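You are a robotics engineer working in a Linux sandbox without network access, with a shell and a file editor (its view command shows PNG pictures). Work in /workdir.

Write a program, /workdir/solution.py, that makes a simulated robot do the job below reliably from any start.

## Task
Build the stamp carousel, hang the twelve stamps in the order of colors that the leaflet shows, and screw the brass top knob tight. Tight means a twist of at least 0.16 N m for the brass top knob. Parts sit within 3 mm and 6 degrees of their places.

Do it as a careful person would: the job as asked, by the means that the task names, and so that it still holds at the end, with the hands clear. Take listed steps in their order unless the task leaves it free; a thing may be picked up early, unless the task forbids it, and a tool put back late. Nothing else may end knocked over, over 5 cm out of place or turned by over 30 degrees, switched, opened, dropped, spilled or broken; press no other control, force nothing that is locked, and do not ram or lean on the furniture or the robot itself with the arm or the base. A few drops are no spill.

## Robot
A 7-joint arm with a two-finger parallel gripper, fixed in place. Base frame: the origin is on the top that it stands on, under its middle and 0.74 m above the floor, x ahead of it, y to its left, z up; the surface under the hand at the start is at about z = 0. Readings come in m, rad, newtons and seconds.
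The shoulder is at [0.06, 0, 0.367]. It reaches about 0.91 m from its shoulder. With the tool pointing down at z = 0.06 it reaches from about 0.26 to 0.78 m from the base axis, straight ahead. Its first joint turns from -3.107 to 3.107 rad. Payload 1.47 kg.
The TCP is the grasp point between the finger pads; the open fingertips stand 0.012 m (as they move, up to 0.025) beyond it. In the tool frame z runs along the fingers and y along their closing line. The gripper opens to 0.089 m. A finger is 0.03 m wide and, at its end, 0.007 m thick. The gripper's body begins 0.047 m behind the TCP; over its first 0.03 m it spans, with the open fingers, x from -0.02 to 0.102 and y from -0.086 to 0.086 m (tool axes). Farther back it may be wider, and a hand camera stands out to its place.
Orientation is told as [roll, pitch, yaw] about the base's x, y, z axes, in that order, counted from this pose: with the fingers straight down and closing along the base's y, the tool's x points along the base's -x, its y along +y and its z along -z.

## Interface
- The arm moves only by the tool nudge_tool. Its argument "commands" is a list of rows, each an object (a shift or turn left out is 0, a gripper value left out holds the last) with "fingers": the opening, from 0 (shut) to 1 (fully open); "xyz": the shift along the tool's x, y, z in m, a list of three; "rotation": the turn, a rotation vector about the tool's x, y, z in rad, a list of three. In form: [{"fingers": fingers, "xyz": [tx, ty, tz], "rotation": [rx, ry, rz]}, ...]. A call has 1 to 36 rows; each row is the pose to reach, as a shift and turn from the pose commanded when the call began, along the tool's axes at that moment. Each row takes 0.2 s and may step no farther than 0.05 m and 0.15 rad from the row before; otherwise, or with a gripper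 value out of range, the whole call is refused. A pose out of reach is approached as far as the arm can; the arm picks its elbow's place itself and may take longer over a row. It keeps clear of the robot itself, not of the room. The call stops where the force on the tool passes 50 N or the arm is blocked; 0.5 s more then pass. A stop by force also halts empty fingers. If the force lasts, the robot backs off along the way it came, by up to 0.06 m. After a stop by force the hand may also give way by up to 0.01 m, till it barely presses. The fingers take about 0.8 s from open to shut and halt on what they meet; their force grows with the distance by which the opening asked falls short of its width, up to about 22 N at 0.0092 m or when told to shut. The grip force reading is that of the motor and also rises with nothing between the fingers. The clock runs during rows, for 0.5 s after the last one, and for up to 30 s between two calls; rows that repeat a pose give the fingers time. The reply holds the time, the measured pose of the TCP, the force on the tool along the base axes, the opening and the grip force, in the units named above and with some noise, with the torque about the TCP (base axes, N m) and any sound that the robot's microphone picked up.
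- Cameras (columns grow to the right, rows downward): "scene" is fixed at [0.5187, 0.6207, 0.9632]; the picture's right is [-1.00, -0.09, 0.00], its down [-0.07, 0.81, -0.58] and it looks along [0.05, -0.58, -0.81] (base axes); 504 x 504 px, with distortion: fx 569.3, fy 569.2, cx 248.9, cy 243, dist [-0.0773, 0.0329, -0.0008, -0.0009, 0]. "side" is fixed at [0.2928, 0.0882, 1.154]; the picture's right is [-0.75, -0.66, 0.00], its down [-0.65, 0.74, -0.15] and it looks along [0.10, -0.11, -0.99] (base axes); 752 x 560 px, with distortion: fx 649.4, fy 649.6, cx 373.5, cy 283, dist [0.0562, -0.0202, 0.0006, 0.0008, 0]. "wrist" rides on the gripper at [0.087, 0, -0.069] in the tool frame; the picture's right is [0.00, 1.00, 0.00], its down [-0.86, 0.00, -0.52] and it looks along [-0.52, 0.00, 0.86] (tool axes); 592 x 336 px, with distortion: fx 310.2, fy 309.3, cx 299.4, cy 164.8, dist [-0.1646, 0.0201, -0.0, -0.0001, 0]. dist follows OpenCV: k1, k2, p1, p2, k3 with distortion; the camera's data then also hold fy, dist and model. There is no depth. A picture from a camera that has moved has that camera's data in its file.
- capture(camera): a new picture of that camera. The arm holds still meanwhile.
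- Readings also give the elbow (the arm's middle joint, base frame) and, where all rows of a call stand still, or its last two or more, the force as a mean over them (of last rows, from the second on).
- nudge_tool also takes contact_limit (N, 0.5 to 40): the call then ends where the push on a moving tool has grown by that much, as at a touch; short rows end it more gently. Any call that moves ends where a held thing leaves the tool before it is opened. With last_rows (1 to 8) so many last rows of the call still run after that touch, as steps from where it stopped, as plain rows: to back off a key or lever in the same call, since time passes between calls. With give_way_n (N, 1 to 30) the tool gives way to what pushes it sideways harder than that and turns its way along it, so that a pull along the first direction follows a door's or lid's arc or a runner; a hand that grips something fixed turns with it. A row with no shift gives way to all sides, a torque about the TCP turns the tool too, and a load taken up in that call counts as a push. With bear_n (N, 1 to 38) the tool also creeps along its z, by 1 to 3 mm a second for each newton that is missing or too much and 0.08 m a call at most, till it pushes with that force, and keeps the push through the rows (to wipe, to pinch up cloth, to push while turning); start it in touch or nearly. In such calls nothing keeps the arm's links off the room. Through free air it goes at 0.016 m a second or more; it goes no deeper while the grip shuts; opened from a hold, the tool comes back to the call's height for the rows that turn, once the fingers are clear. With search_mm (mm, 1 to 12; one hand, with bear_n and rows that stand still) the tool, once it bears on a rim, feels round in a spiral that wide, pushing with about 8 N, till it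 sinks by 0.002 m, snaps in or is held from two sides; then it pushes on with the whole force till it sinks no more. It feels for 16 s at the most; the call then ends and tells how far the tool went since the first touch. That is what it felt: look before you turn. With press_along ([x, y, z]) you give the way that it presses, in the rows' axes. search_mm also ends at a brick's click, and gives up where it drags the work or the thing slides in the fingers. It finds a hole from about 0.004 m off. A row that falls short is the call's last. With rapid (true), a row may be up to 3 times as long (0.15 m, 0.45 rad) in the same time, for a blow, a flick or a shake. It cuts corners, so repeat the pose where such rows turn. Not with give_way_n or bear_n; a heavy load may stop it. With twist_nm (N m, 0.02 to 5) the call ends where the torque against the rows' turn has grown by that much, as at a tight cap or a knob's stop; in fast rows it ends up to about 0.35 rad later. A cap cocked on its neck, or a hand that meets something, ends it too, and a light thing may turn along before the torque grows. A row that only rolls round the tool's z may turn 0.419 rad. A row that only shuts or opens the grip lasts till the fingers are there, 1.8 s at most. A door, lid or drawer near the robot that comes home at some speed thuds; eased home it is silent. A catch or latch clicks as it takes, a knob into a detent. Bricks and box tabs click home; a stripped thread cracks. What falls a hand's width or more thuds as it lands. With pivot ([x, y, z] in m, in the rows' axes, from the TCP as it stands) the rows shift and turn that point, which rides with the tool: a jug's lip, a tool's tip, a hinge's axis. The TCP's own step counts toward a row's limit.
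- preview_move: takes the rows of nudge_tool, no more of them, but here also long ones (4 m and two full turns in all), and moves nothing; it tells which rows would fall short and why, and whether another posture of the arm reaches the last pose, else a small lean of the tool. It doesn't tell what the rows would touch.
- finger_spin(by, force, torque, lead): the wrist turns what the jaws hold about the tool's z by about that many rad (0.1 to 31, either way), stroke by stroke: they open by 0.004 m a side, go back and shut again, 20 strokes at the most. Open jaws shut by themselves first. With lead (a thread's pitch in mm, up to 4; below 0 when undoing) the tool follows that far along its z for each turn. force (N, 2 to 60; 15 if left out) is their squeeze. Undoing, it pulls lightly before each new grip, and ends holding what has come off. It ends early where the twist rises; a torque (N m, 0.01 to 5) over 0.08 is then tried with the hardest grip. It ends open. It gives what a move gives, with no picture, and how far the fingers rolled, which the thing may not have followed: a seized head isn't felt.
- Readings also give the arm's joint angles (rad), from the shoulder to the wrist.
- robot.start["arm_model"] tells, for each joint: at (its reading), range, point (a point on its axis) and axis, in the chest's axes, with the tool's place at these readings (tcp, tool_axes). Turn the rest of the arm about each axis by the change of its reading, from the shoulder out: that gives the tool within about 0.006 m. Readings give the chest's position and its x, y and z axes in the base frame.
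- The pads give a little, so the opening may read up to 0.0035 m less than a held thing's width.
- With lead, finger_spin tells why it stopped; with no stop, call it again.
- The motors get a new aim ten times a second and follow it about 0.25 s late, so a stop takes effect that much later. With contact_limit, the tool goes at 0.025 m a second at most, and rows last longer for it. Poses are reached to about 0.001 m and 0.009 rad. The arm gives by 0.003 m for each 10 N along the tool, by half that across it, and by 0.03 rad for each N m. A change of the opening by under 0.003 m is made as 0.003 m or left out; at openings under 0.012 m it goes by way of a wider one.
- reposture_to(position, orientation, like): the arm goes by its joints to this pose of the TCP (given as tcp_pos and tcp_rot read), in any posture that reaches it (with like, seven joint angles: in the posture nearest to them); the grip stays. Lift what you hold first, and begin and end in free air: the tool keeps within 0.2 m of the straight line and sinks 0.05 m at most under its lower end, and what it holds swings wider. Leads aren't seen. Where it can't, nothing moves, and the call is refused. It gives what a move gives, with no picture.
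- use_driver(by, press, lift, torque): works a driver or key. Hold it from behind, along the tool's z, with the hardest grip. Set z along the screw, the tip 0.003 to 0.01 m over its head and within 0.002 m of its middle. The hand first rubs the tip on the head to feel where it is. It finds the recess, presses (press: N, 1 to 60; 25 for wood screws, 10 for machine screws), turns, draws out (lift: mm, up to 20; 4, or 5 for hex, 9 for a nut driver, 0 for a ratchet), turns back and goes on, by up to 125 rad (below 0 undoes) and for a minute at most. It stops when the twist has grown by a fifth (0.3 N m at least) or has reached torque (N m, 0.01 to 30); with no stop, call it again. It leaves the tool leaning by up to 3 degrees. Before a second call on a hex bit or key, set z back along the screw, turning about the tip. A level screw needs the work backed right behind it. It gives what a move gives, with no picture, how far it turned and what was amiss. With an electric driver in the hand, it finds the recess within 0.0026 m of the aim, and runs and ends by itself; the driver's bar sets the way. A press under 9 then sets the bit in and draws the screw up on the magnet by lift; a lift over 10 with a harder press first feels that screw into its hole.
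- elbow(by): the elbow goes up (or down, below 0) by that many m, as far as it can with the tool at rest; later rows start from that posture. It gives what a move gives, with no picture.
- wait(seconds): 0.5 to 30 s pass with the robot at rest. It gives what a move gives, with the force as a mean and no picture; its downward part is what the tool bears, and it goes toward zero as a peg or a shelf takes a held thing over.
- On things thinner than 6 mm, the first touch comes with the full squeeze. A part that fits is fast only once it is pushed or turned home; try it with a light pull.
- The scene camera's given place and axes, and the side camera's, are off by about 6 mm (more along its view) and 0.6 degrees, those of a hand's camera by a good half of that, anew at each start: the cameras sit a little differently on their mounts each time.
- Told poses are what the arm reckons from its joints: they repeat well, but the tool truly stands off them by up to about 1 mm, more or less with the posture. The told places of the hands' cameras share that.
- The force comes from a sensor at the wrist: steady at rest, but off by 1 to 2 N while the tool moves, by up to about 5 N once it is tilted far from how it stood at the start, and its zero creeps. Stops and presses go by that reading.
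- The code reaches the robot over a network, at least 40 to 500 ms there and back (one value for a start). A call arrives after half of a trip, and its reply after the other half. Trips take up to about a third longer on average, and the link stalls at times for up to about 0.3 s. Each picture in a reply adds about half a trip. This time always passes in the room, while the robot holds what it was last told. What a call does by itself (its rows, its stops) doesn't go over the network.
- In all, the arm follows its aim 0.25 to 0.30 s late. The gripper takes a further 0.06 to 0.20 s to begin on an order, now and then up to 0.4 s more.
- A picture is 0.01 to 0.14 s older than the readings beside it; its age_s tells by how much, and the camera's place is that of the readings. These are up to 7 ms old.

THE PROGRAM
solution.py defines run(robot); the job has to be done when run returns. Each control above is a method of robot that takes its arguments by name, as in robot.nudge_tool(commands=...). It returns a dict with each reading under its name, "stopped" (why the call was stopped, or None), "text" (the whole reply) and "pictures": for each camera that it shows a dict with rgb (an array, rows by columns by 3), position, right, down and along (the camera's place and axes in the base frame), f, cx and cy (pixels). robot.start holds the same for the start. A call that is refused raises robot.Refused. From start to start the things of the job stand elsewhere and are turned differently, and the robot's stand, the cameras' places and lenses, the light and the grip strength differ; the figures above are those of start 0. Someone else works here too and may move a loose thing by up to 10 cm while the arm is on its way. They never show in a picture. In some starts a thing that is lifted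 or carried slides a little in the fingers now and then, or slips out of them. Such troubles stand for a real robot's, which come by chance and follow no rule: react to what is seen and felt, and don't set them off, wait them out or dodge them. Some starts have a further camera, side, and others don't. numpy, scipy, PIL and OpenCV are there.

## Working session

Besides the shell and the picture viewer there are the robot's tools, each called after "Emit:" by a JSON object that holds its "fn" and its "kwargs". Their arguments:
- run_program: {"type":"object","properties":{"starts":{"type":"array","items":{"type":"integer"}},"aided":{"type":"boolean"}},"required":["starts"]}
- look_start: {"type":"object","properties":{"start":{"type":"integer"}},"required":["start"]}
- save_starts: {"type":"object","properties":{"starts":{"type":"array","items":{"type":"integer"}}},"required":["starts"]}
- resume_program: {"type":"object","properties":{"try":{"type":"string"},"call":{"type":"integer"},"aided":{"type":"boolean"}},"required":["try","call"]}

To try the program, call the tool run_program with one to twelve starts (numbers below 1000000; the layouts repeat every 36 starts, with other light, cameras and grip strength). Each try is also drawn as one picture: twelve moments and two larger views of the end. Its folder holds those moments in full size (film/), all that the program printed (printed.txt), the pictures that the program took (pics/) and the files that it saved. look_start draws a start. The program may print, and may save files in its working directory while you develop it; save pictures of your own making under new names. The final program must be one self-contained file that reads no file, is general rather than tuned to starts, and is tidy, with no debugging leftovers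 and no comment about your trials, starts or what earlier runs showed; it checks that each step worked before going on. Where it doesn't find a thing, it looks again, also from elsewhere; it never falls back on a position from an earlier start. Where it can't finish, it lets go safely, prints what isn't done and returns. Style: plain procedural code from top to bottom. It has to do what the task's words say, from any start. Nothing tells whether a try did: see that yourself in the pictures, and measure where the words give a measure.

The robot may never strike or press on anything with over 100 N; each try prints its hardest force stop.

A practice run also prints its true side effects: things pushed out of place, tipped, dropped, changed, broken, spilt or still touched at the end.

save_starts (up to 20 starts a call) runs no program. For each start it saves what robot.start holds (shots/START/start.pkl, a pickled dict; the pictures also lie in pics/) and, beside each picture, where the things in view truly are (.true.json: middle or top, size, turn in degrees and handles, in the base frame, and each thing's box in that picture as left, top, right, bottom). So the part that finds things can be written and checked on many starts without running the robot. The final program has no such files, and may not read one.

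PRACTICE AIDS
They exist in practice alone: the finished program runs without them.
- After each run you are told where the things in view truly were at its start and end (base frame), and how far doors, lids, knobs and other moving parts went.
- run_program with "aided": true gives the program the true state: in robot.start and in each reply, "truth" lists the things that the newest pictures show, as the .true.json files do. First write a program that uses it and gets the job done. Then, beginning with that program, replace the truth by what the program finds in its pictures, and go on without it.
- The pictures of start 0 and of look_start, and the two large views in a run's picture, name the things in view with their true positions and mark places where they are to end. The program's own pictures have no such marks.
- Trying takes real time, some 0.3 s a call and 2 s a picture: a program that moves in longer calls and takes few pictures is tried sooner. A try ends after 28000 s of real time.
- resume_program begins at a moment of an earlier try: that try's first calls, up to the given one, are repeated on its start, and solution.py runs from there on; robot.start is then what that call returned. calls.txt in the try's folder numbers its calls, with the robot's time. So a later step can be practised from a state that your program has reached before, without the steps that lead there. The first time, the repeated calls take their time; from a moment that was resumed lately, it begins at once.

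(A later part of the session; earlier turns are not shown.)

View /workdir/view/a.png

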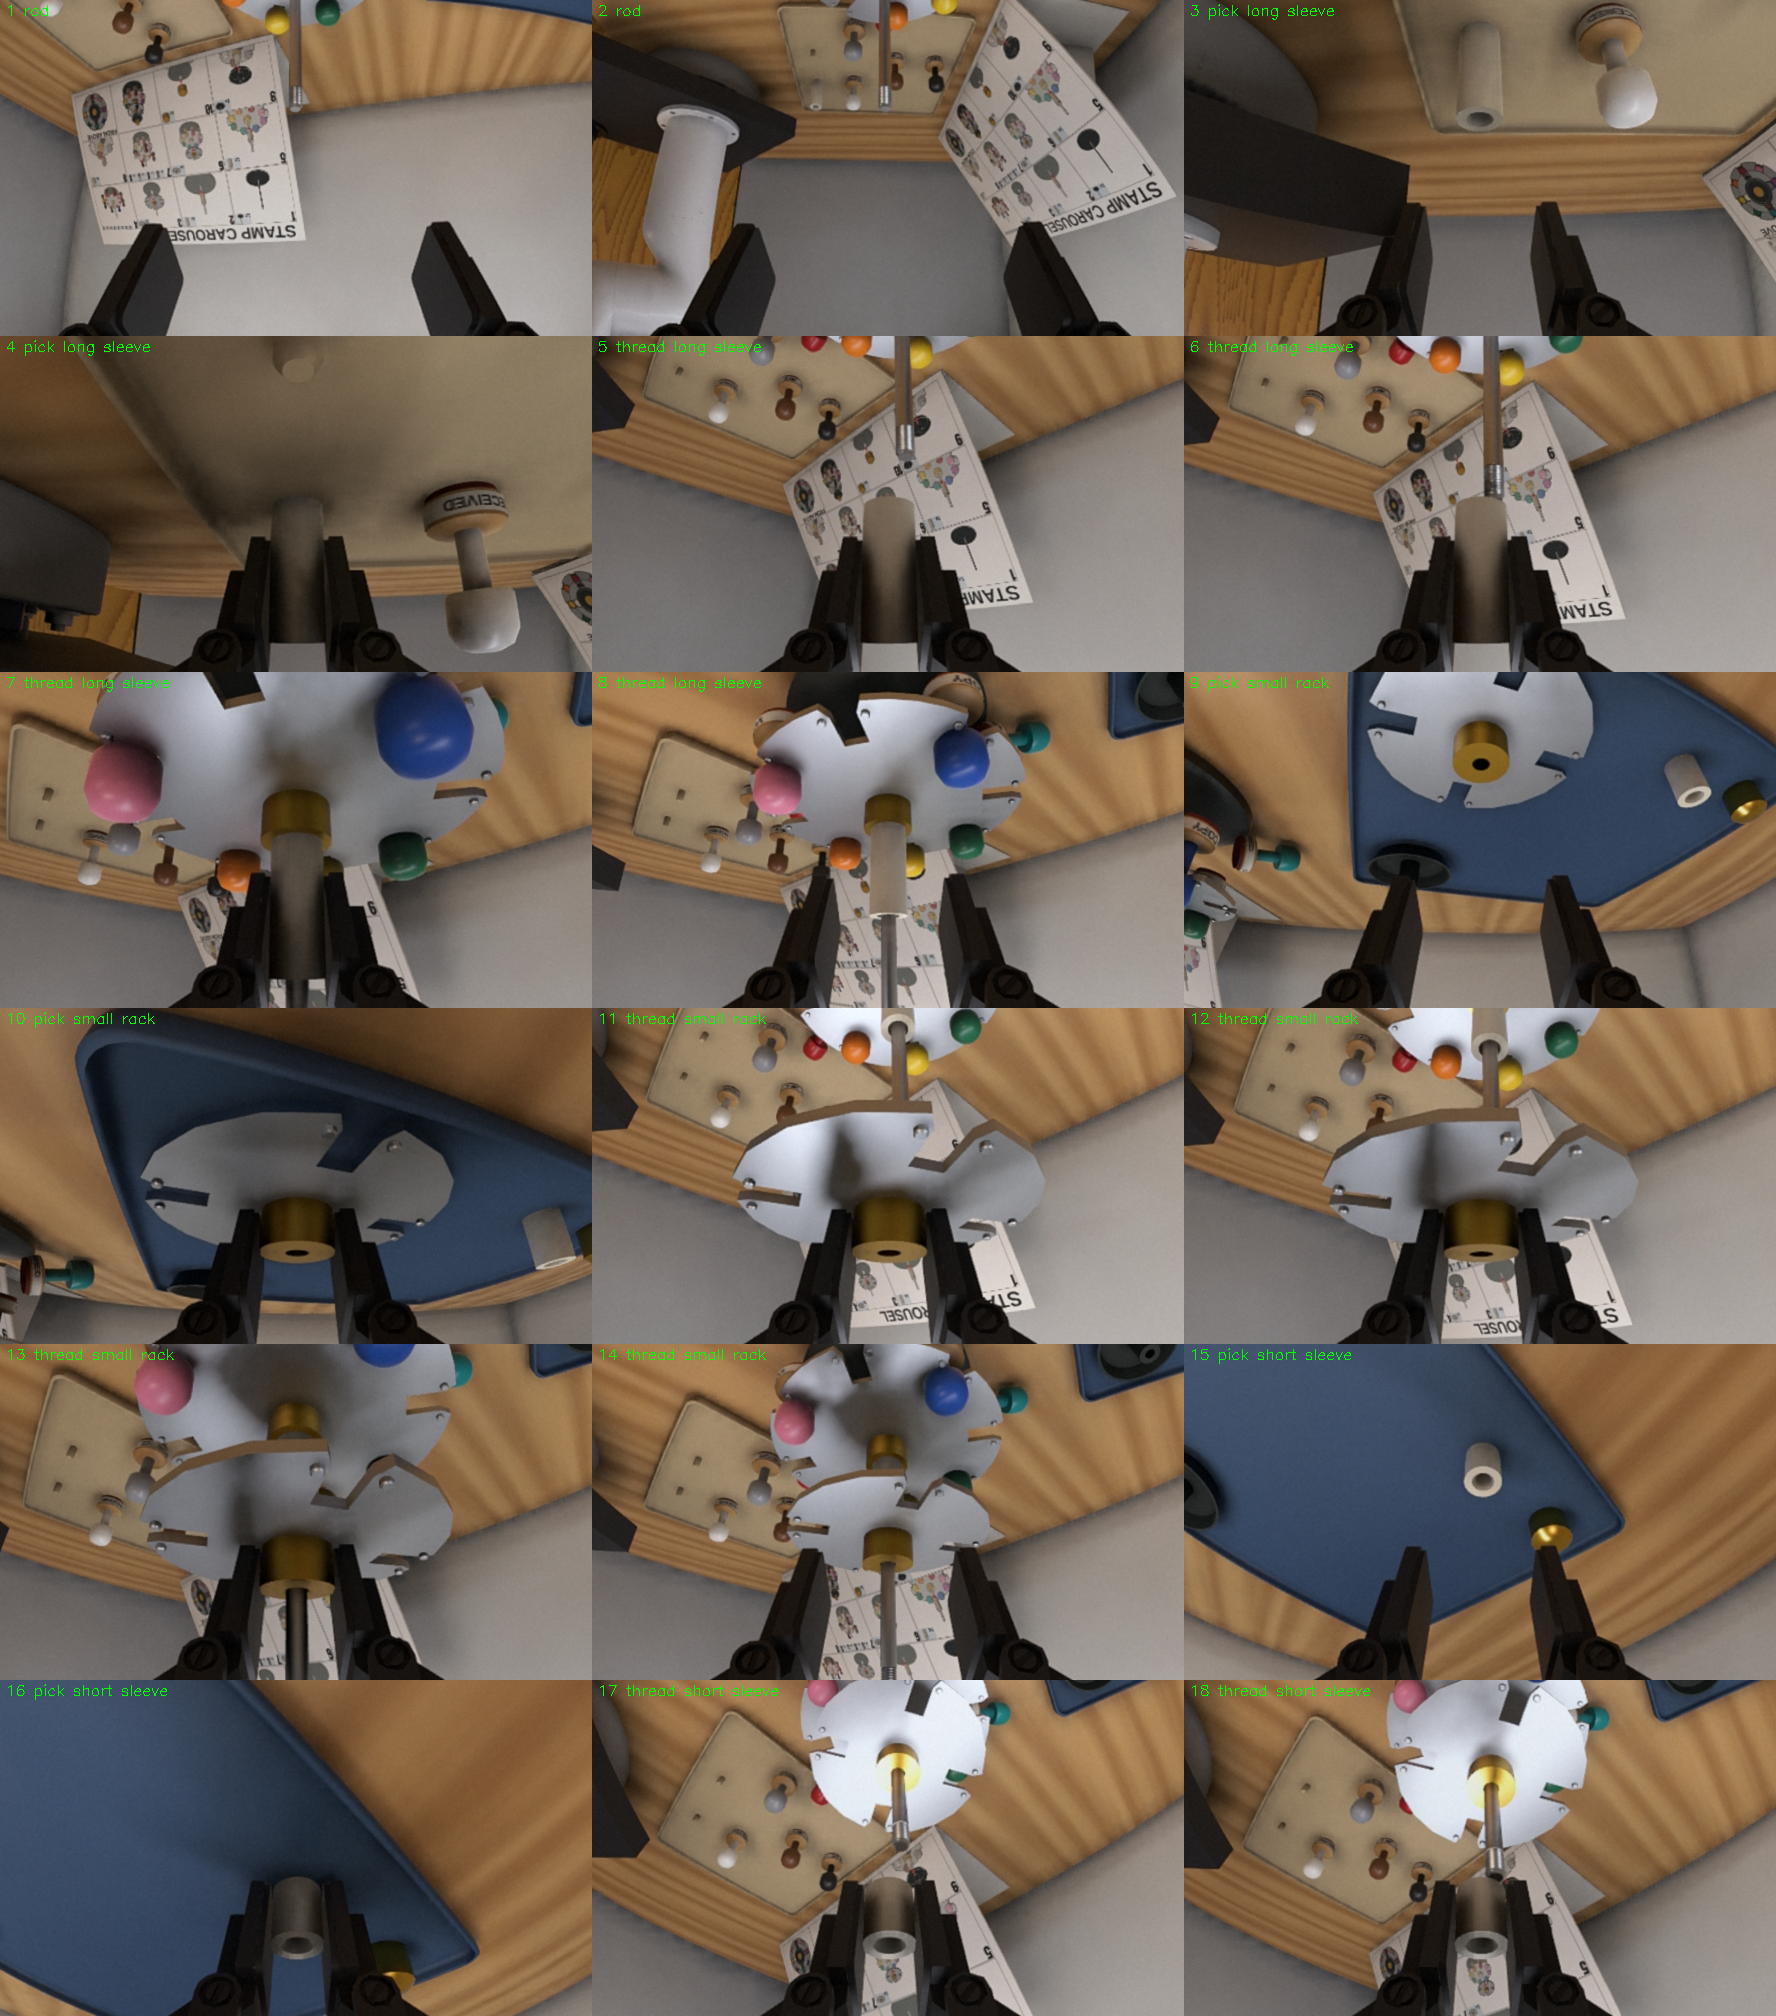

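```bash
cd /workdir && ls && ls src dev runs && wc -l src/* dev/*.py && cat mk.sh && cat src/a_head.py src/b_shapes.py
```

```text
__pycache__
dev
mk.sh
pics
runs
shots
solution.py
src
start0
tools.py
view
dev:
base.py
cal0.pkl
dbg.py
e1.py
e2.py
fing.py
shape.py
show.py
t1.py
t2.py
t3.py
v.py

runs:
003_start0
004_start0
005_start0
006_start0
007_start0
008_start0

src:
a_head.py
b_shapes.py
c_vision.py
e_motion.py
    5 src/a_head.py
   58 src/b_shapes.py
  344 src/c_vision.py
  128 src/e_motion.py
   40 dev/base.py
   22 dev/dbg.py
   45 dev/e1.py
   52 dev/e2.py
   14 dev/fing.py
   54 dev/shape.py
   10 dev/show.py
   26 dev/t1.py
   12 dev/t2.py
   19 dev/t3.py
   27 dev/v.py
  856 total
#!/bin/bash
# usage: mk.sh experiment.py
cd /workdir; cat src/*.py dev/dbg.py $1 > solution.py; python -m py_compile solution.py && wc -l solution.py
import cv2
import numpy as np
from scipy.optimize import linear_sum_assignment
from scipy.spatial.transform import Rotation

# ---------------------------------------------------------------- the parts

# Round parts as stacks of convex slices; a slice is a list of (radius, height) rings in mm.
SLICES = {
    'stand': [[(69.8, 0), (70, 7), (5, 22)], [(4, 23), (4, 227), (2.9, 229)]],
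    'long sleeve': [[(10, 0), (10, 49.6)], [(10, 49.6)], [(5.7, 49.6)]],
    'short sleeve': [[(10, 0), (10, 25.6)], [(10, 25.6)], [(5.7, 25.6)]],
    'large rack': [[(13.9, 3.3), (13.9, 19.8)], [(13.9, 19.8)], [(4.1, 19.8)]],
    'small rack': [[(13.9, 3.3), (13.9, 19.8)], [(13.9, 19.8)], [(4.1, 19.8)]],
    'dish': [[(32.5, 0), (38, 13)], [(38, 13)], [(9, 3.5), (9, 27.8)], [(9, 27.8)], [(4.1, 27.8)]],
    'knob': [[(13.8, 0), (14, 18), (8.8, 21.4), (1, 23.4)], [(14, 18)]],
    'stamp': [[(14, 0), (15.2, 3.3), (15.1, 11.8)], [(4.7, 13.5), (4.7, 35)],
              [(10.6, 35.6), (11.7, 40.5), (11.7, 48), (9.7, 53), (6, 55.3)]],
}
# Racks: number of slots, radius of the disc, of a slot's bottom and of a hung stamp.
RACKS = {'large rack': (8, 0.0802, 0.0569, 0.0627), 'small rack': (4, 0.0582, 0.0349, 0.0407)}
DISC, HALF_SLOT, MOUTH = 0.003, 0.0057, 0.0087
UP = np.array([0.0, 0.0, 1.0])


def turn(vector):
    return Rotation.from_rotvec(vector).as_matrix()


def heading(angle):
    return np.array([np.cos(angle), np.sin(angle), 0.0])


def wrap(angle, period=2 * np.pi):
    return (angle + period / 2) % period - period / 2


def make_thing(kind, position, yaw=0.0):
    return {'kind': kind, 'p': np.array(position, float), 'R': turn(UP * yaw)}


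def yaw_of(thing):
    return np.arctan2(thing['R'][1, 0], thing['R'][0, 0])


def ring_points(rings):
    angles = np.linspace(0, 2 * np.pi, 48, endpoint=False)
    return np.vstack([np.c_[r * np.cos(angles), r * np.sin(angles), np.full(48, z)] for r, z in rings]) / 1000


def disc_outline(kind):
    """Counter-clockwise corners of a rack's slotted disc."""
    slots, radius, bottom, _ = RACKS[kind]
    mouth = np.arcsin(MOUTH / radius)
    wall = [(x, y, 0) for x, y in ((radius - 0.005, -HALF_SLOT), (bottom, -HALF_SLOT), (bottom, HALF_SLOT), (radius - 0.005, HALF_SLOT))]
    rim = [radius * heading(a) for a in np.linspace(mouth, 2 * np.pi / slots - mouth, 5)]
    sector = np.array(wall + rim)
    return np.vstack([sector @ turn(UP * 2 * np.pi * k / slots).T for k in range(slots)])


MESHES = {kind: [ring_points(rings) for rings in slices] for kind, slices in SLICES.items()}
DISCS = {kind: disc_outline(kind) for kind in RACKS}
```

```bash
cd /workdir && cat src/c_vision.py
```

```text
# ---------------------------------------------------------------- pictures

FOCAL = 310.0
CENTRE = np.array([380.0, 210.0])
CANVAS = (760, 420)


def nearest_rotation(matrix):
    u, _, v = np.linalg.svd(np.array(matrix, float))
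    return u @ v


def told_camera(picture):
    """The place of a picture's camera and its axes (right, down, along) as columns."""
    return np.array(picture['position'], float), nearest_rotation([picture['right'], picture['down'], picture['along']]).T


def box_corners(xs, ys, zs):
    return np.array([(x, y, z) for x in xs for y in ys for z in zs])


def finger_hulls(opening):
    """Convex blocks, in the tool frame, that cover what the hand camera sees of the fingers."""
    tip = fingertip(opening)
    blocks = []
    for side in (-1, 1):
        inner = opening / 2
        pad = np.vstack([box_corners((-0.015, 0.015), side * np.array([inner, inner + 0.007]), [tip]),
                         box_corners((-0.015, 0.015), side * np.array([inner, inner + 0.014]), [tip - 0.010, tip - 0.045])])
        knuckle = box_corners((-0.015, 0.016), side * np.array([inner + 0.002, inner + 0.028]), [tip - 0.037, tip - 0.06])
        blocks += [pad, knuckle]
    return blocks


def fingertip(opening):
    """How far the fingertips stand beyond the TCP."""
    return 0.025 - 0.013 * (opening / 0.089) ** 3


def develop(picture, tool_p, tool_R, opening, mount):
    """Turns a hand camera's picture into an undistorted view with its edge directions."""
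    lens = np.array([[picture['f'], 0, picture['cx']], [0, picture.get('fy', picture['f']), picture['cy']], [0, 0, 1]])
    ideal = np.array([[FOCAL, 0, CENTRE[0]], [0, FOCAL, CENTRE[1]], [0, 0, 1]])
    map_x, map_y = cv2.initUndistortRectifyMap(lens, np.array(picture.get('dist', np.zeros(5)), float), None, ideal,
                                               CANVAS, cv2.CV_32FC1)
    rgb = np.asarray(picture['rgb'], np.float32)
    rows, columns = rgb.shape[:2]
    image = np.clip(cv2.remap(rgb, map_x, map_y, cv2.INTER_CUBIC, borderMode=cv2.BORDER_REPLICATE), 0, 255)
    inside = (map_x > 3) & (map_x < columns - 4) & (map_y > 3) & (map_y < rows - 4)
    view = {'rgb': image, 'tool_p': tool_p, 'tool_R': tool_R, 'mount': mount, 'opening': opening}
    fingers = np.zeros(inside.shape, np.uint8)
    for block in finger_hulls(opening):
        cv2.fillConvexPoly(fingers, cv2.convexHull(project(in_hand(view), block).astype(np.int32)), 1)
    view['inside'] = inside
    view['free'] = inside & (cv2.dilate(fingers, np.ones((2 * mount['slack'] + 1,) * 2, np.uint8)) == 0)
    view['tone'] = cv2.GaussianBlur(np.sqrt(image / np.percentile(rgb, 75) + 0.03), (0, 0), 0.7).astype(np.float32)
    return view


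def in_hand(view):
    """The same view with the tool frame as its world."""
    return dict(view, tool_p=np.zeros(3), tool_R=np.eye(3))


def camera_of(view):
    return view['tool_p'] + view['tool_R'] @ view['mount']['p'], view['tool_R'] @ view['mount']['R']


def project(view, points):
    place, axes = camera_of(view)
    local = (points - place) @ axes
    return CENTRE + FOCAL * local[..., :2] / np.maximum(local[..., 2:], 1e-3)


def sample(image, pixels):
    """Bilinear samples at an array of pixels (rows by columns by 2)."""
    return cv2.remap(image, pixels.astype(np.float32), None, cv2.INTER_LINEAR, borderMode=cv2.BORDER_CONSTANT)


def is_free(view, pixels, mask='free'):
    u, v = np.round(pixels[..., 0]).astype(int), np.round(pixels[..., 1]).astype(int)
    within = (u >= 0) & (u < CANVAS[0]) & (v >= 0) & (v < CANVAS[1])
    return within & view[mask][np.clip(v, 0, CANVAS[1] - 1), np.clip(u, 0, CANVAS[0] - 1)]


# ---------------------------------------------------------------- outlines

def hull_indices(pixels):
    return cv2.convexHull(pixels.astype(np.float32), returnPoints=False).ravel()


def covered(pixels, hull, margin):
    """Which pixels lie in a convex polygon or within the margin of it."""
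    if len(hull) < 3:
        return np.zeros(len(pixels), bool)
    side = np.roll(hull, -1, 0) - hull
    outward = np.c_[side[:, 1], -side[:, 0]] / (np.linalg.norm(side, axis=1)[:, None] + 1e-9)
    return (pixels @ outward.T - (hull * outward).sum(1)).max(1) < margin


def along_polygon(view, corners, spacing):
    """Evenly spread points on a closed polygon, with the side that each lies on and its normal in the picture."""
    pixels = project(view, corners)
    side = np.roll(pixels, -1, 0) - pixels
    length = np.linalg.norm(side, axis=1) + 1e-9
    ends = np.cumsum(length)
    count = int(np.clip(ends[-1] / spacing, 10, 400 / spacing))
    marks = (np.arange(count) + 0.5) * ends[-1] / count
    index = np.searchsorted(ends, marks)
    share = 1 - (ends[index] - marks) / length[index]
    points = corners[index] + share[:, None] * (np.roll(corners, -1, 0) - corners)[index]
    return points, index, np.c_[side[index, 1], -side[index, 0]] / length[index, None]


def silhouettes(view, thing):
    """The convex outlines of a thing's slices in a view."""
    meshes = list(MESHES[thing['kind']])
    if thing['kind'] in RACKS:
        meshes.append(np.vstack([DISCS[thing['kind']], DISCS[thing['kind']] + DISC * UP]))
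    pixels = [project(view, thing['p'] + mesh @ thing['R'].T) for mesh in meshes]
    return [p[hull_indices(p)] for p in pixels]


def outline(view, thing, others=(), spacing=2.0):
    """Points of a thing that make edges in a view, and the edges' normals in the picture."""
    place = camera_of(view)[0]
    eye = (place - thing['p']) @ thing['R']
    meshes = MESHES[thing['kind']]
    pieces, hulls = [], []
    for mesh in meshes:
        corners = thing['p'] + mesh @ thing['R'].T
        pixels = project(view, corners)
        order = hull_indices(pixels)
        hulls.append(pixels[order])
        flat = np.ptp(mesh[:, 2]) == 0
        if len(order) < 3 or (flat and eye[2] < mesh[0, 2] + 0.008):
            pieces.append((np.zeros((0, 3)), np.zeros((0, 2))))
        else:
            pieces.append(along_polygon(view, corners[order], spacing)[::2])
    gaps = [abs(eye[2] - mesh[:, 2].mean()) for mesh in meshes]
    if thing['kind'] in RACKS:
        disc = DISCS[thing['kind']] + DISC * UP
        points, index, normals = along_polygon(view, thing['p'] + disc @ thing['R'].T, spacing / 2)
        wall = np.cross(np.roll(disc, -1, 0) - disc, UP)
        facing = (wall * (eye - disc)).sum(1) / np.linalg.norm(wall, axis=1) / abs(eye[2])
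        clean = facing[index] < 0.12
        pieces.append((points[clean], normals[clean]))
        gaps.append(np.inf)
    kept = []
    for k, (points, normals) in enumerate(pieces):
        pixels = project(view, points)
        keep = np.ones(len(points), bool)
        for j, hull in enumerate(hulls):
            if gaps[j] < gaps[k] and np.ptp(meshes[j][:, 2]) > 0:
                keep &= ~covered(pixels, hull, 1.5)
        kept.append((points[keep], normals[keep]))
    points, normals = np.vstack([k[0] for k in kept]), np.vstack([k[1] for k in kept])
    pixels = project(view, points)
    keep = np.ones(len(points), bool)
    for other in others:
        if other is not thing and in_front(view, other, thing):
            for hull in silhouettes(view, other):
                keep &= ~covered(pixels, hull, 2.0)
    return points[keep], normals[keep]


def in_front(view, first, second):
    """Whether the first thing may hide some of the second."""
    place, axes = camera_of(view)
    if (first['p'] - place) @ axes[:, 2] < 0.02:
        return False
    if first['p'][2] > second['p'][2] + 0.015:
        return True
    if second['p'][2] > first['p'][2] + 0.015 and first['kind'] != 'stand':
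        return False
    return np.linalg.norm((first['p'] - place)[:2]) < np.linalg.norm((second['p'] - place)[:2])


# ---------------------------------------------------------------- fitting outlines to edges

def edge_offsets(view, pixels, normals, reach):
    """For each pixel, how far along its normal the best edge lies, and how clear that edge is (0 to 1)."""
    steps = np.arange(-reach - 1, reach + 1.01, 0.5)
    tangents = np.c_[-normals[:, 1], normals[:, 0]]
    lines = pixels[:, None] + steps[None, :, None] * normals[:, None]
    profile = sum(sample(view['tone'], lines + shift * tangents[:, None]) for shift in (-1, 0, 1)) / 3
    across = (sample(view['tone'], lines + tangents[:, None]) - sample(view['tone'], lines - tangents[:, None]))[:, 1:-1] / 2
    slope = np.linalg.norm(profile[:, 2:] - profile[:, :-2], axis=2)
    left, middle, right = slope[:, :-2], slope[:, 1:-1], slope[:, 2:]
    aligned = middle > 1.5 * np.linalg.norm(across, axis=2)[:, 1:-1]
    clearness = middle ** 2 / (middle ** 2 + 0.025 ** 2) * ((middle >= left) & (middle > right) & aligned)
    best = np.argmax(clearness * middle ** 0.25 * np.exp(-0.5 * (steps[2:-2] / reach) ** 2), 1)
    pick = np.arange(len(pixels)), best
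    bend = np.minimum(left[pick] - 2 * middle[pick] + right[pick], -1e-6)
    return steps[2:-2][best] + np.clip(0.25 * (left[pick] - right[pick]) / bend, -0.5, 0.5), clearness[pick]


def edge_pairs(view, thing, others, reach):
    """Pairs a thing's outline with the edges near it: points in the thing's own frame, and where they are seen."""
    points, normals = outline(view, thing, others)
    pixels = project(view, points)
    seen = is_free(view, pixels)
    points, normals, pixels = points[seen], normals[seen], pixels[seen]
    offsets, clearness = edge_offsets(view, pixels, normals, reach) if len(points) else (np.zeros(0), np.zeros(0))
    return {'view': view, 'own': (points - thing['p']) @ thing['R'], 'normals': normals, 'clearness': clearness,
            'offsets': offsets, 'seen': pixels + offsets[:, None] * normals}


def adjust(things, pairs, leeway, moved, tolerance):
    """One least-squares step on the things' poses and the camera's mount, in units of their leeway."""
    normal, right = np.eye(len(leeway)), -moved
    for k, thing in enumerate(things):
        columns = np.r_[6 * k:6 * k + 6, len(leeway) - 6:len(leeway)]
        for pair in pairs[k]:
            mount, normals = pair['view']['mount'], pair['normals']
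            arms = pair['own'] @ thing['R'].T
            offsets = ((pair['seen'] - project(pair['view'], thing['p'] + arms)) * normals).sum(1)
            place, axes = camera_of(pair['view'])
            local = (thing['p'] + arms - place) @ axes
            slope = FOCAL * np.c_[normals, -(normals * local[:, :2]).sum(1) / local[:, 2]] / local[:, 2:]
            world = slope @ axes.T
            slopes = np.c_[world, np.cross(arms, world), -slope, -np.cross(local, slope)] * leeway[columns]
            weighted = slopes.T * pair['clearness'] / (1 + (offsets / tolerance) ** 2)
            normal[np.ix_(columns, columns)] += weighted @ slopes
            right[columns] += weighted @ offsets
    step = np.linalg.solve(normal, right)
    changes = (step * leeway).reshape(-1, 6)
    for thing, change in zip(things, changes):
        thing['p'] = thing['p'] + change[:3]
        thing['R'] = turn(change[3:]) @ thing['R']
    if changes[-1].any():
        mount['p'] = mount['p'] + mount['R'] @ changes[-1, :3]
        mount['R'] = mount['R'] @ turn(changes[-1, 3:])
    return moved + step


def fit(views, things, freedom, others=(), mount_freedom=np.zeros(6), reaches=(4, 3, 2, 2, 1.5, 1.5)):
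    """Moves things, and the camera on its mount if asked, till their outlines lie on the edges in the views.

    freedom gives the leeway of a thing along and about x, y and z. Each thing gets a 'match': the share
    of its outline that lies on edges."""
    leeway = np.r_[np.tile(freedom, len(things)), mount_freedom]
    moved = np.zeros(len(leeway))
    for reach in reaches:
        pairs = [[edge_pairs(view, thing, others, reach) for view in views] for thing in things]
        for _ in range(2):
            moved = adjust(things, pairs, leeway, moved, 0.4 * reach)
    for thing, found in zip(things, pairs):
        hits = np.concatenate([pair['clearness'] * (np.abs(pair['offsets']) < 1.1) for pair in found])
        thing['match'] = hits.sum() / max(len(hits), 25)


# ---------------------------------------------------------------- searching for things

def edge_field(view, blur):
    """The edge direction at each pixel as a doubled angle, as long as the edge is clear."""
    if ('field', blur) not in view:
        tone = cv2.GaussianBlur(view['tone'], (0, 0), 0.6 * blur)
        gx, gy = cv2.Sobel(tone, -1, 1, 0, scale=blur / 8), cv2.Sobel(tone, -1, 0, 1, scale=blur / 8)
        xx, xy, yy = (gx * gx).sum(2), (gx * gy).sum(2), (gy * gy).sum(2)
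        power = xx + yy
        floor = 0.02 ** 2 + 0.3 * cv2.dilate(power, np.ones((2 * int(blur) + 3,) * 2, np.uint8))
        field = np.dstack([1.3 * (xx - yy) / (power + floor), 2.6 * xy / (power + floor), np.ones_like(xx)])
        view['field', blur] = (field * view['free'][..., None]).astype(np.float32)
    return view['field', blur]


def scan(views, thing, shifts, step):
    """How well a thing's outline lies on edges when it is moved by each of the shifts."""
    total, weight = np.zeros(len(shifts)), np.zeros(len(shifts))
    for view in views:
        place, axes = camera_of(view)
        depth = (thing['p'] - place) @ axes[:, 2]
        if depth < 0.03 or np.any(np.abs(project(view, thing['p']) - CENTRE) > 1.3 * CENTRE):
            continue
        blur = min(2 ** (np.round(2 * np.log2(max(0.6 * step * FOCAL / depth, 1))) / 2), 8)
        points, normals = outline(view, thing, spacing=6.0)
        if len(points) < 6:
            continue
        found = sample(edge_field(view, blur), project(view, points + shifts[:, None]))
        total += (found[..., 0] @ (normals[:, 0] ** 2 - normals[:, 1] ** 2)
                  + found[..., 1] @ (2 * normals[:, 0] * normals[:, 1])) / len(points)
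        weight += found[..., 2].mean(1)
    return total / (weight + 0.25)


def square(half, step):
    line = np.arange(-round(half / step), round(half / step) + 1) * step
    return np.array([(x, y, 0.0) for x in line for y in line])


def candidates(views, thing, span, step, count, turns=(0.0,)):
    """The most likely poses of a thing within a span of where it is, best first."""
    tile = min(span, 12 * step)
    shifts = square(tile, step)
    found = []
    for middle in square(np.ceil((span - tile) / (2 * tile) - 0.01) * 2 * tile, 2 * tile):
        if np.linalg.norm(middle) > span + tile:
            continue
        for angle in turns:
            trial = dict(thing, p=thing['p'] + middle, R=turn(UP * angle) @ thing['R'])
            scores = scan(views, trial, shifts, step)
            for _ in range(2):
                best = np.argmax(scores)
                found.append(dict(trial, p=trial['p'] + shifts[best], score=scores[best]))
                scores[np.linalg.norm(shifts - shifts[best], axis=1) < 0.012] = -1
    chosen = []
    for trial in sorted(found, key=lambda f: -f['score']):
        if len(chosen) < count and all(np.linalg.norm(trial['p'] - c['p']) > 0.012 for c in chosen):
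            chosen.append(trial)
    return chosen


FLAT = np.array([0.02, 0.02, 0, 0, 0, 0])
FLAT_TURNING = np.array([0.02, 0.02, 0, 0, 0, 0.2])


def settle(views, thing, others=(), span=0.004):
    """A copy of a standing thing, fitted to the views near where it is believed to be."""
    if thing['kind'] in RACKS:
        pitch = 2 * np.pi / RACKS[thing['kind']][0]
        best = candidates(views, thing, span, 0.002, 1, np.arange(-pitch / 2, pitch / 2, 0.05))[0]
    else:
        best = candidates(views, thing, span, 0.001 if span < 0.013 else 0.002, 1)[0]
    fit(views, [best], FLAT_TURNING if thing['kind'] in RACKS else FLAT, [o for o in others if o is not thing])
    return best


MOUNT_LEEWAY = np.array([0.003, 0.003, 0.005, 0.006, 0.006, 0.006])


def calibrate(views, things):
    """Finds where the hand camera truly sits, as that place from which all views agree on the things."""
    pairs = []
    for thing in things:
        others = [other for other in things if other is not thing]
        copies = [settle([view], thing, others, 0.012) for view in views]
        pairs.append([edge_pairs(view, copy, others, 1.5) for view, copy in zip(views, copies) if copy['match'] > 0.5])
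    leeway = np.r_[np.tile(FLAT, len(things)), MOUNT_LEEWAY]
    moved = np.zeros(len(leeway))
    for tolerance in (8, 6, 4, 2, 1, 1):
        moved = adjust(things, pairs, leeway, moved, tolerance)
    fit(views, things, FLAT, things, MOUNT_LEEWAY, (2, 1.5, 1.5))
```

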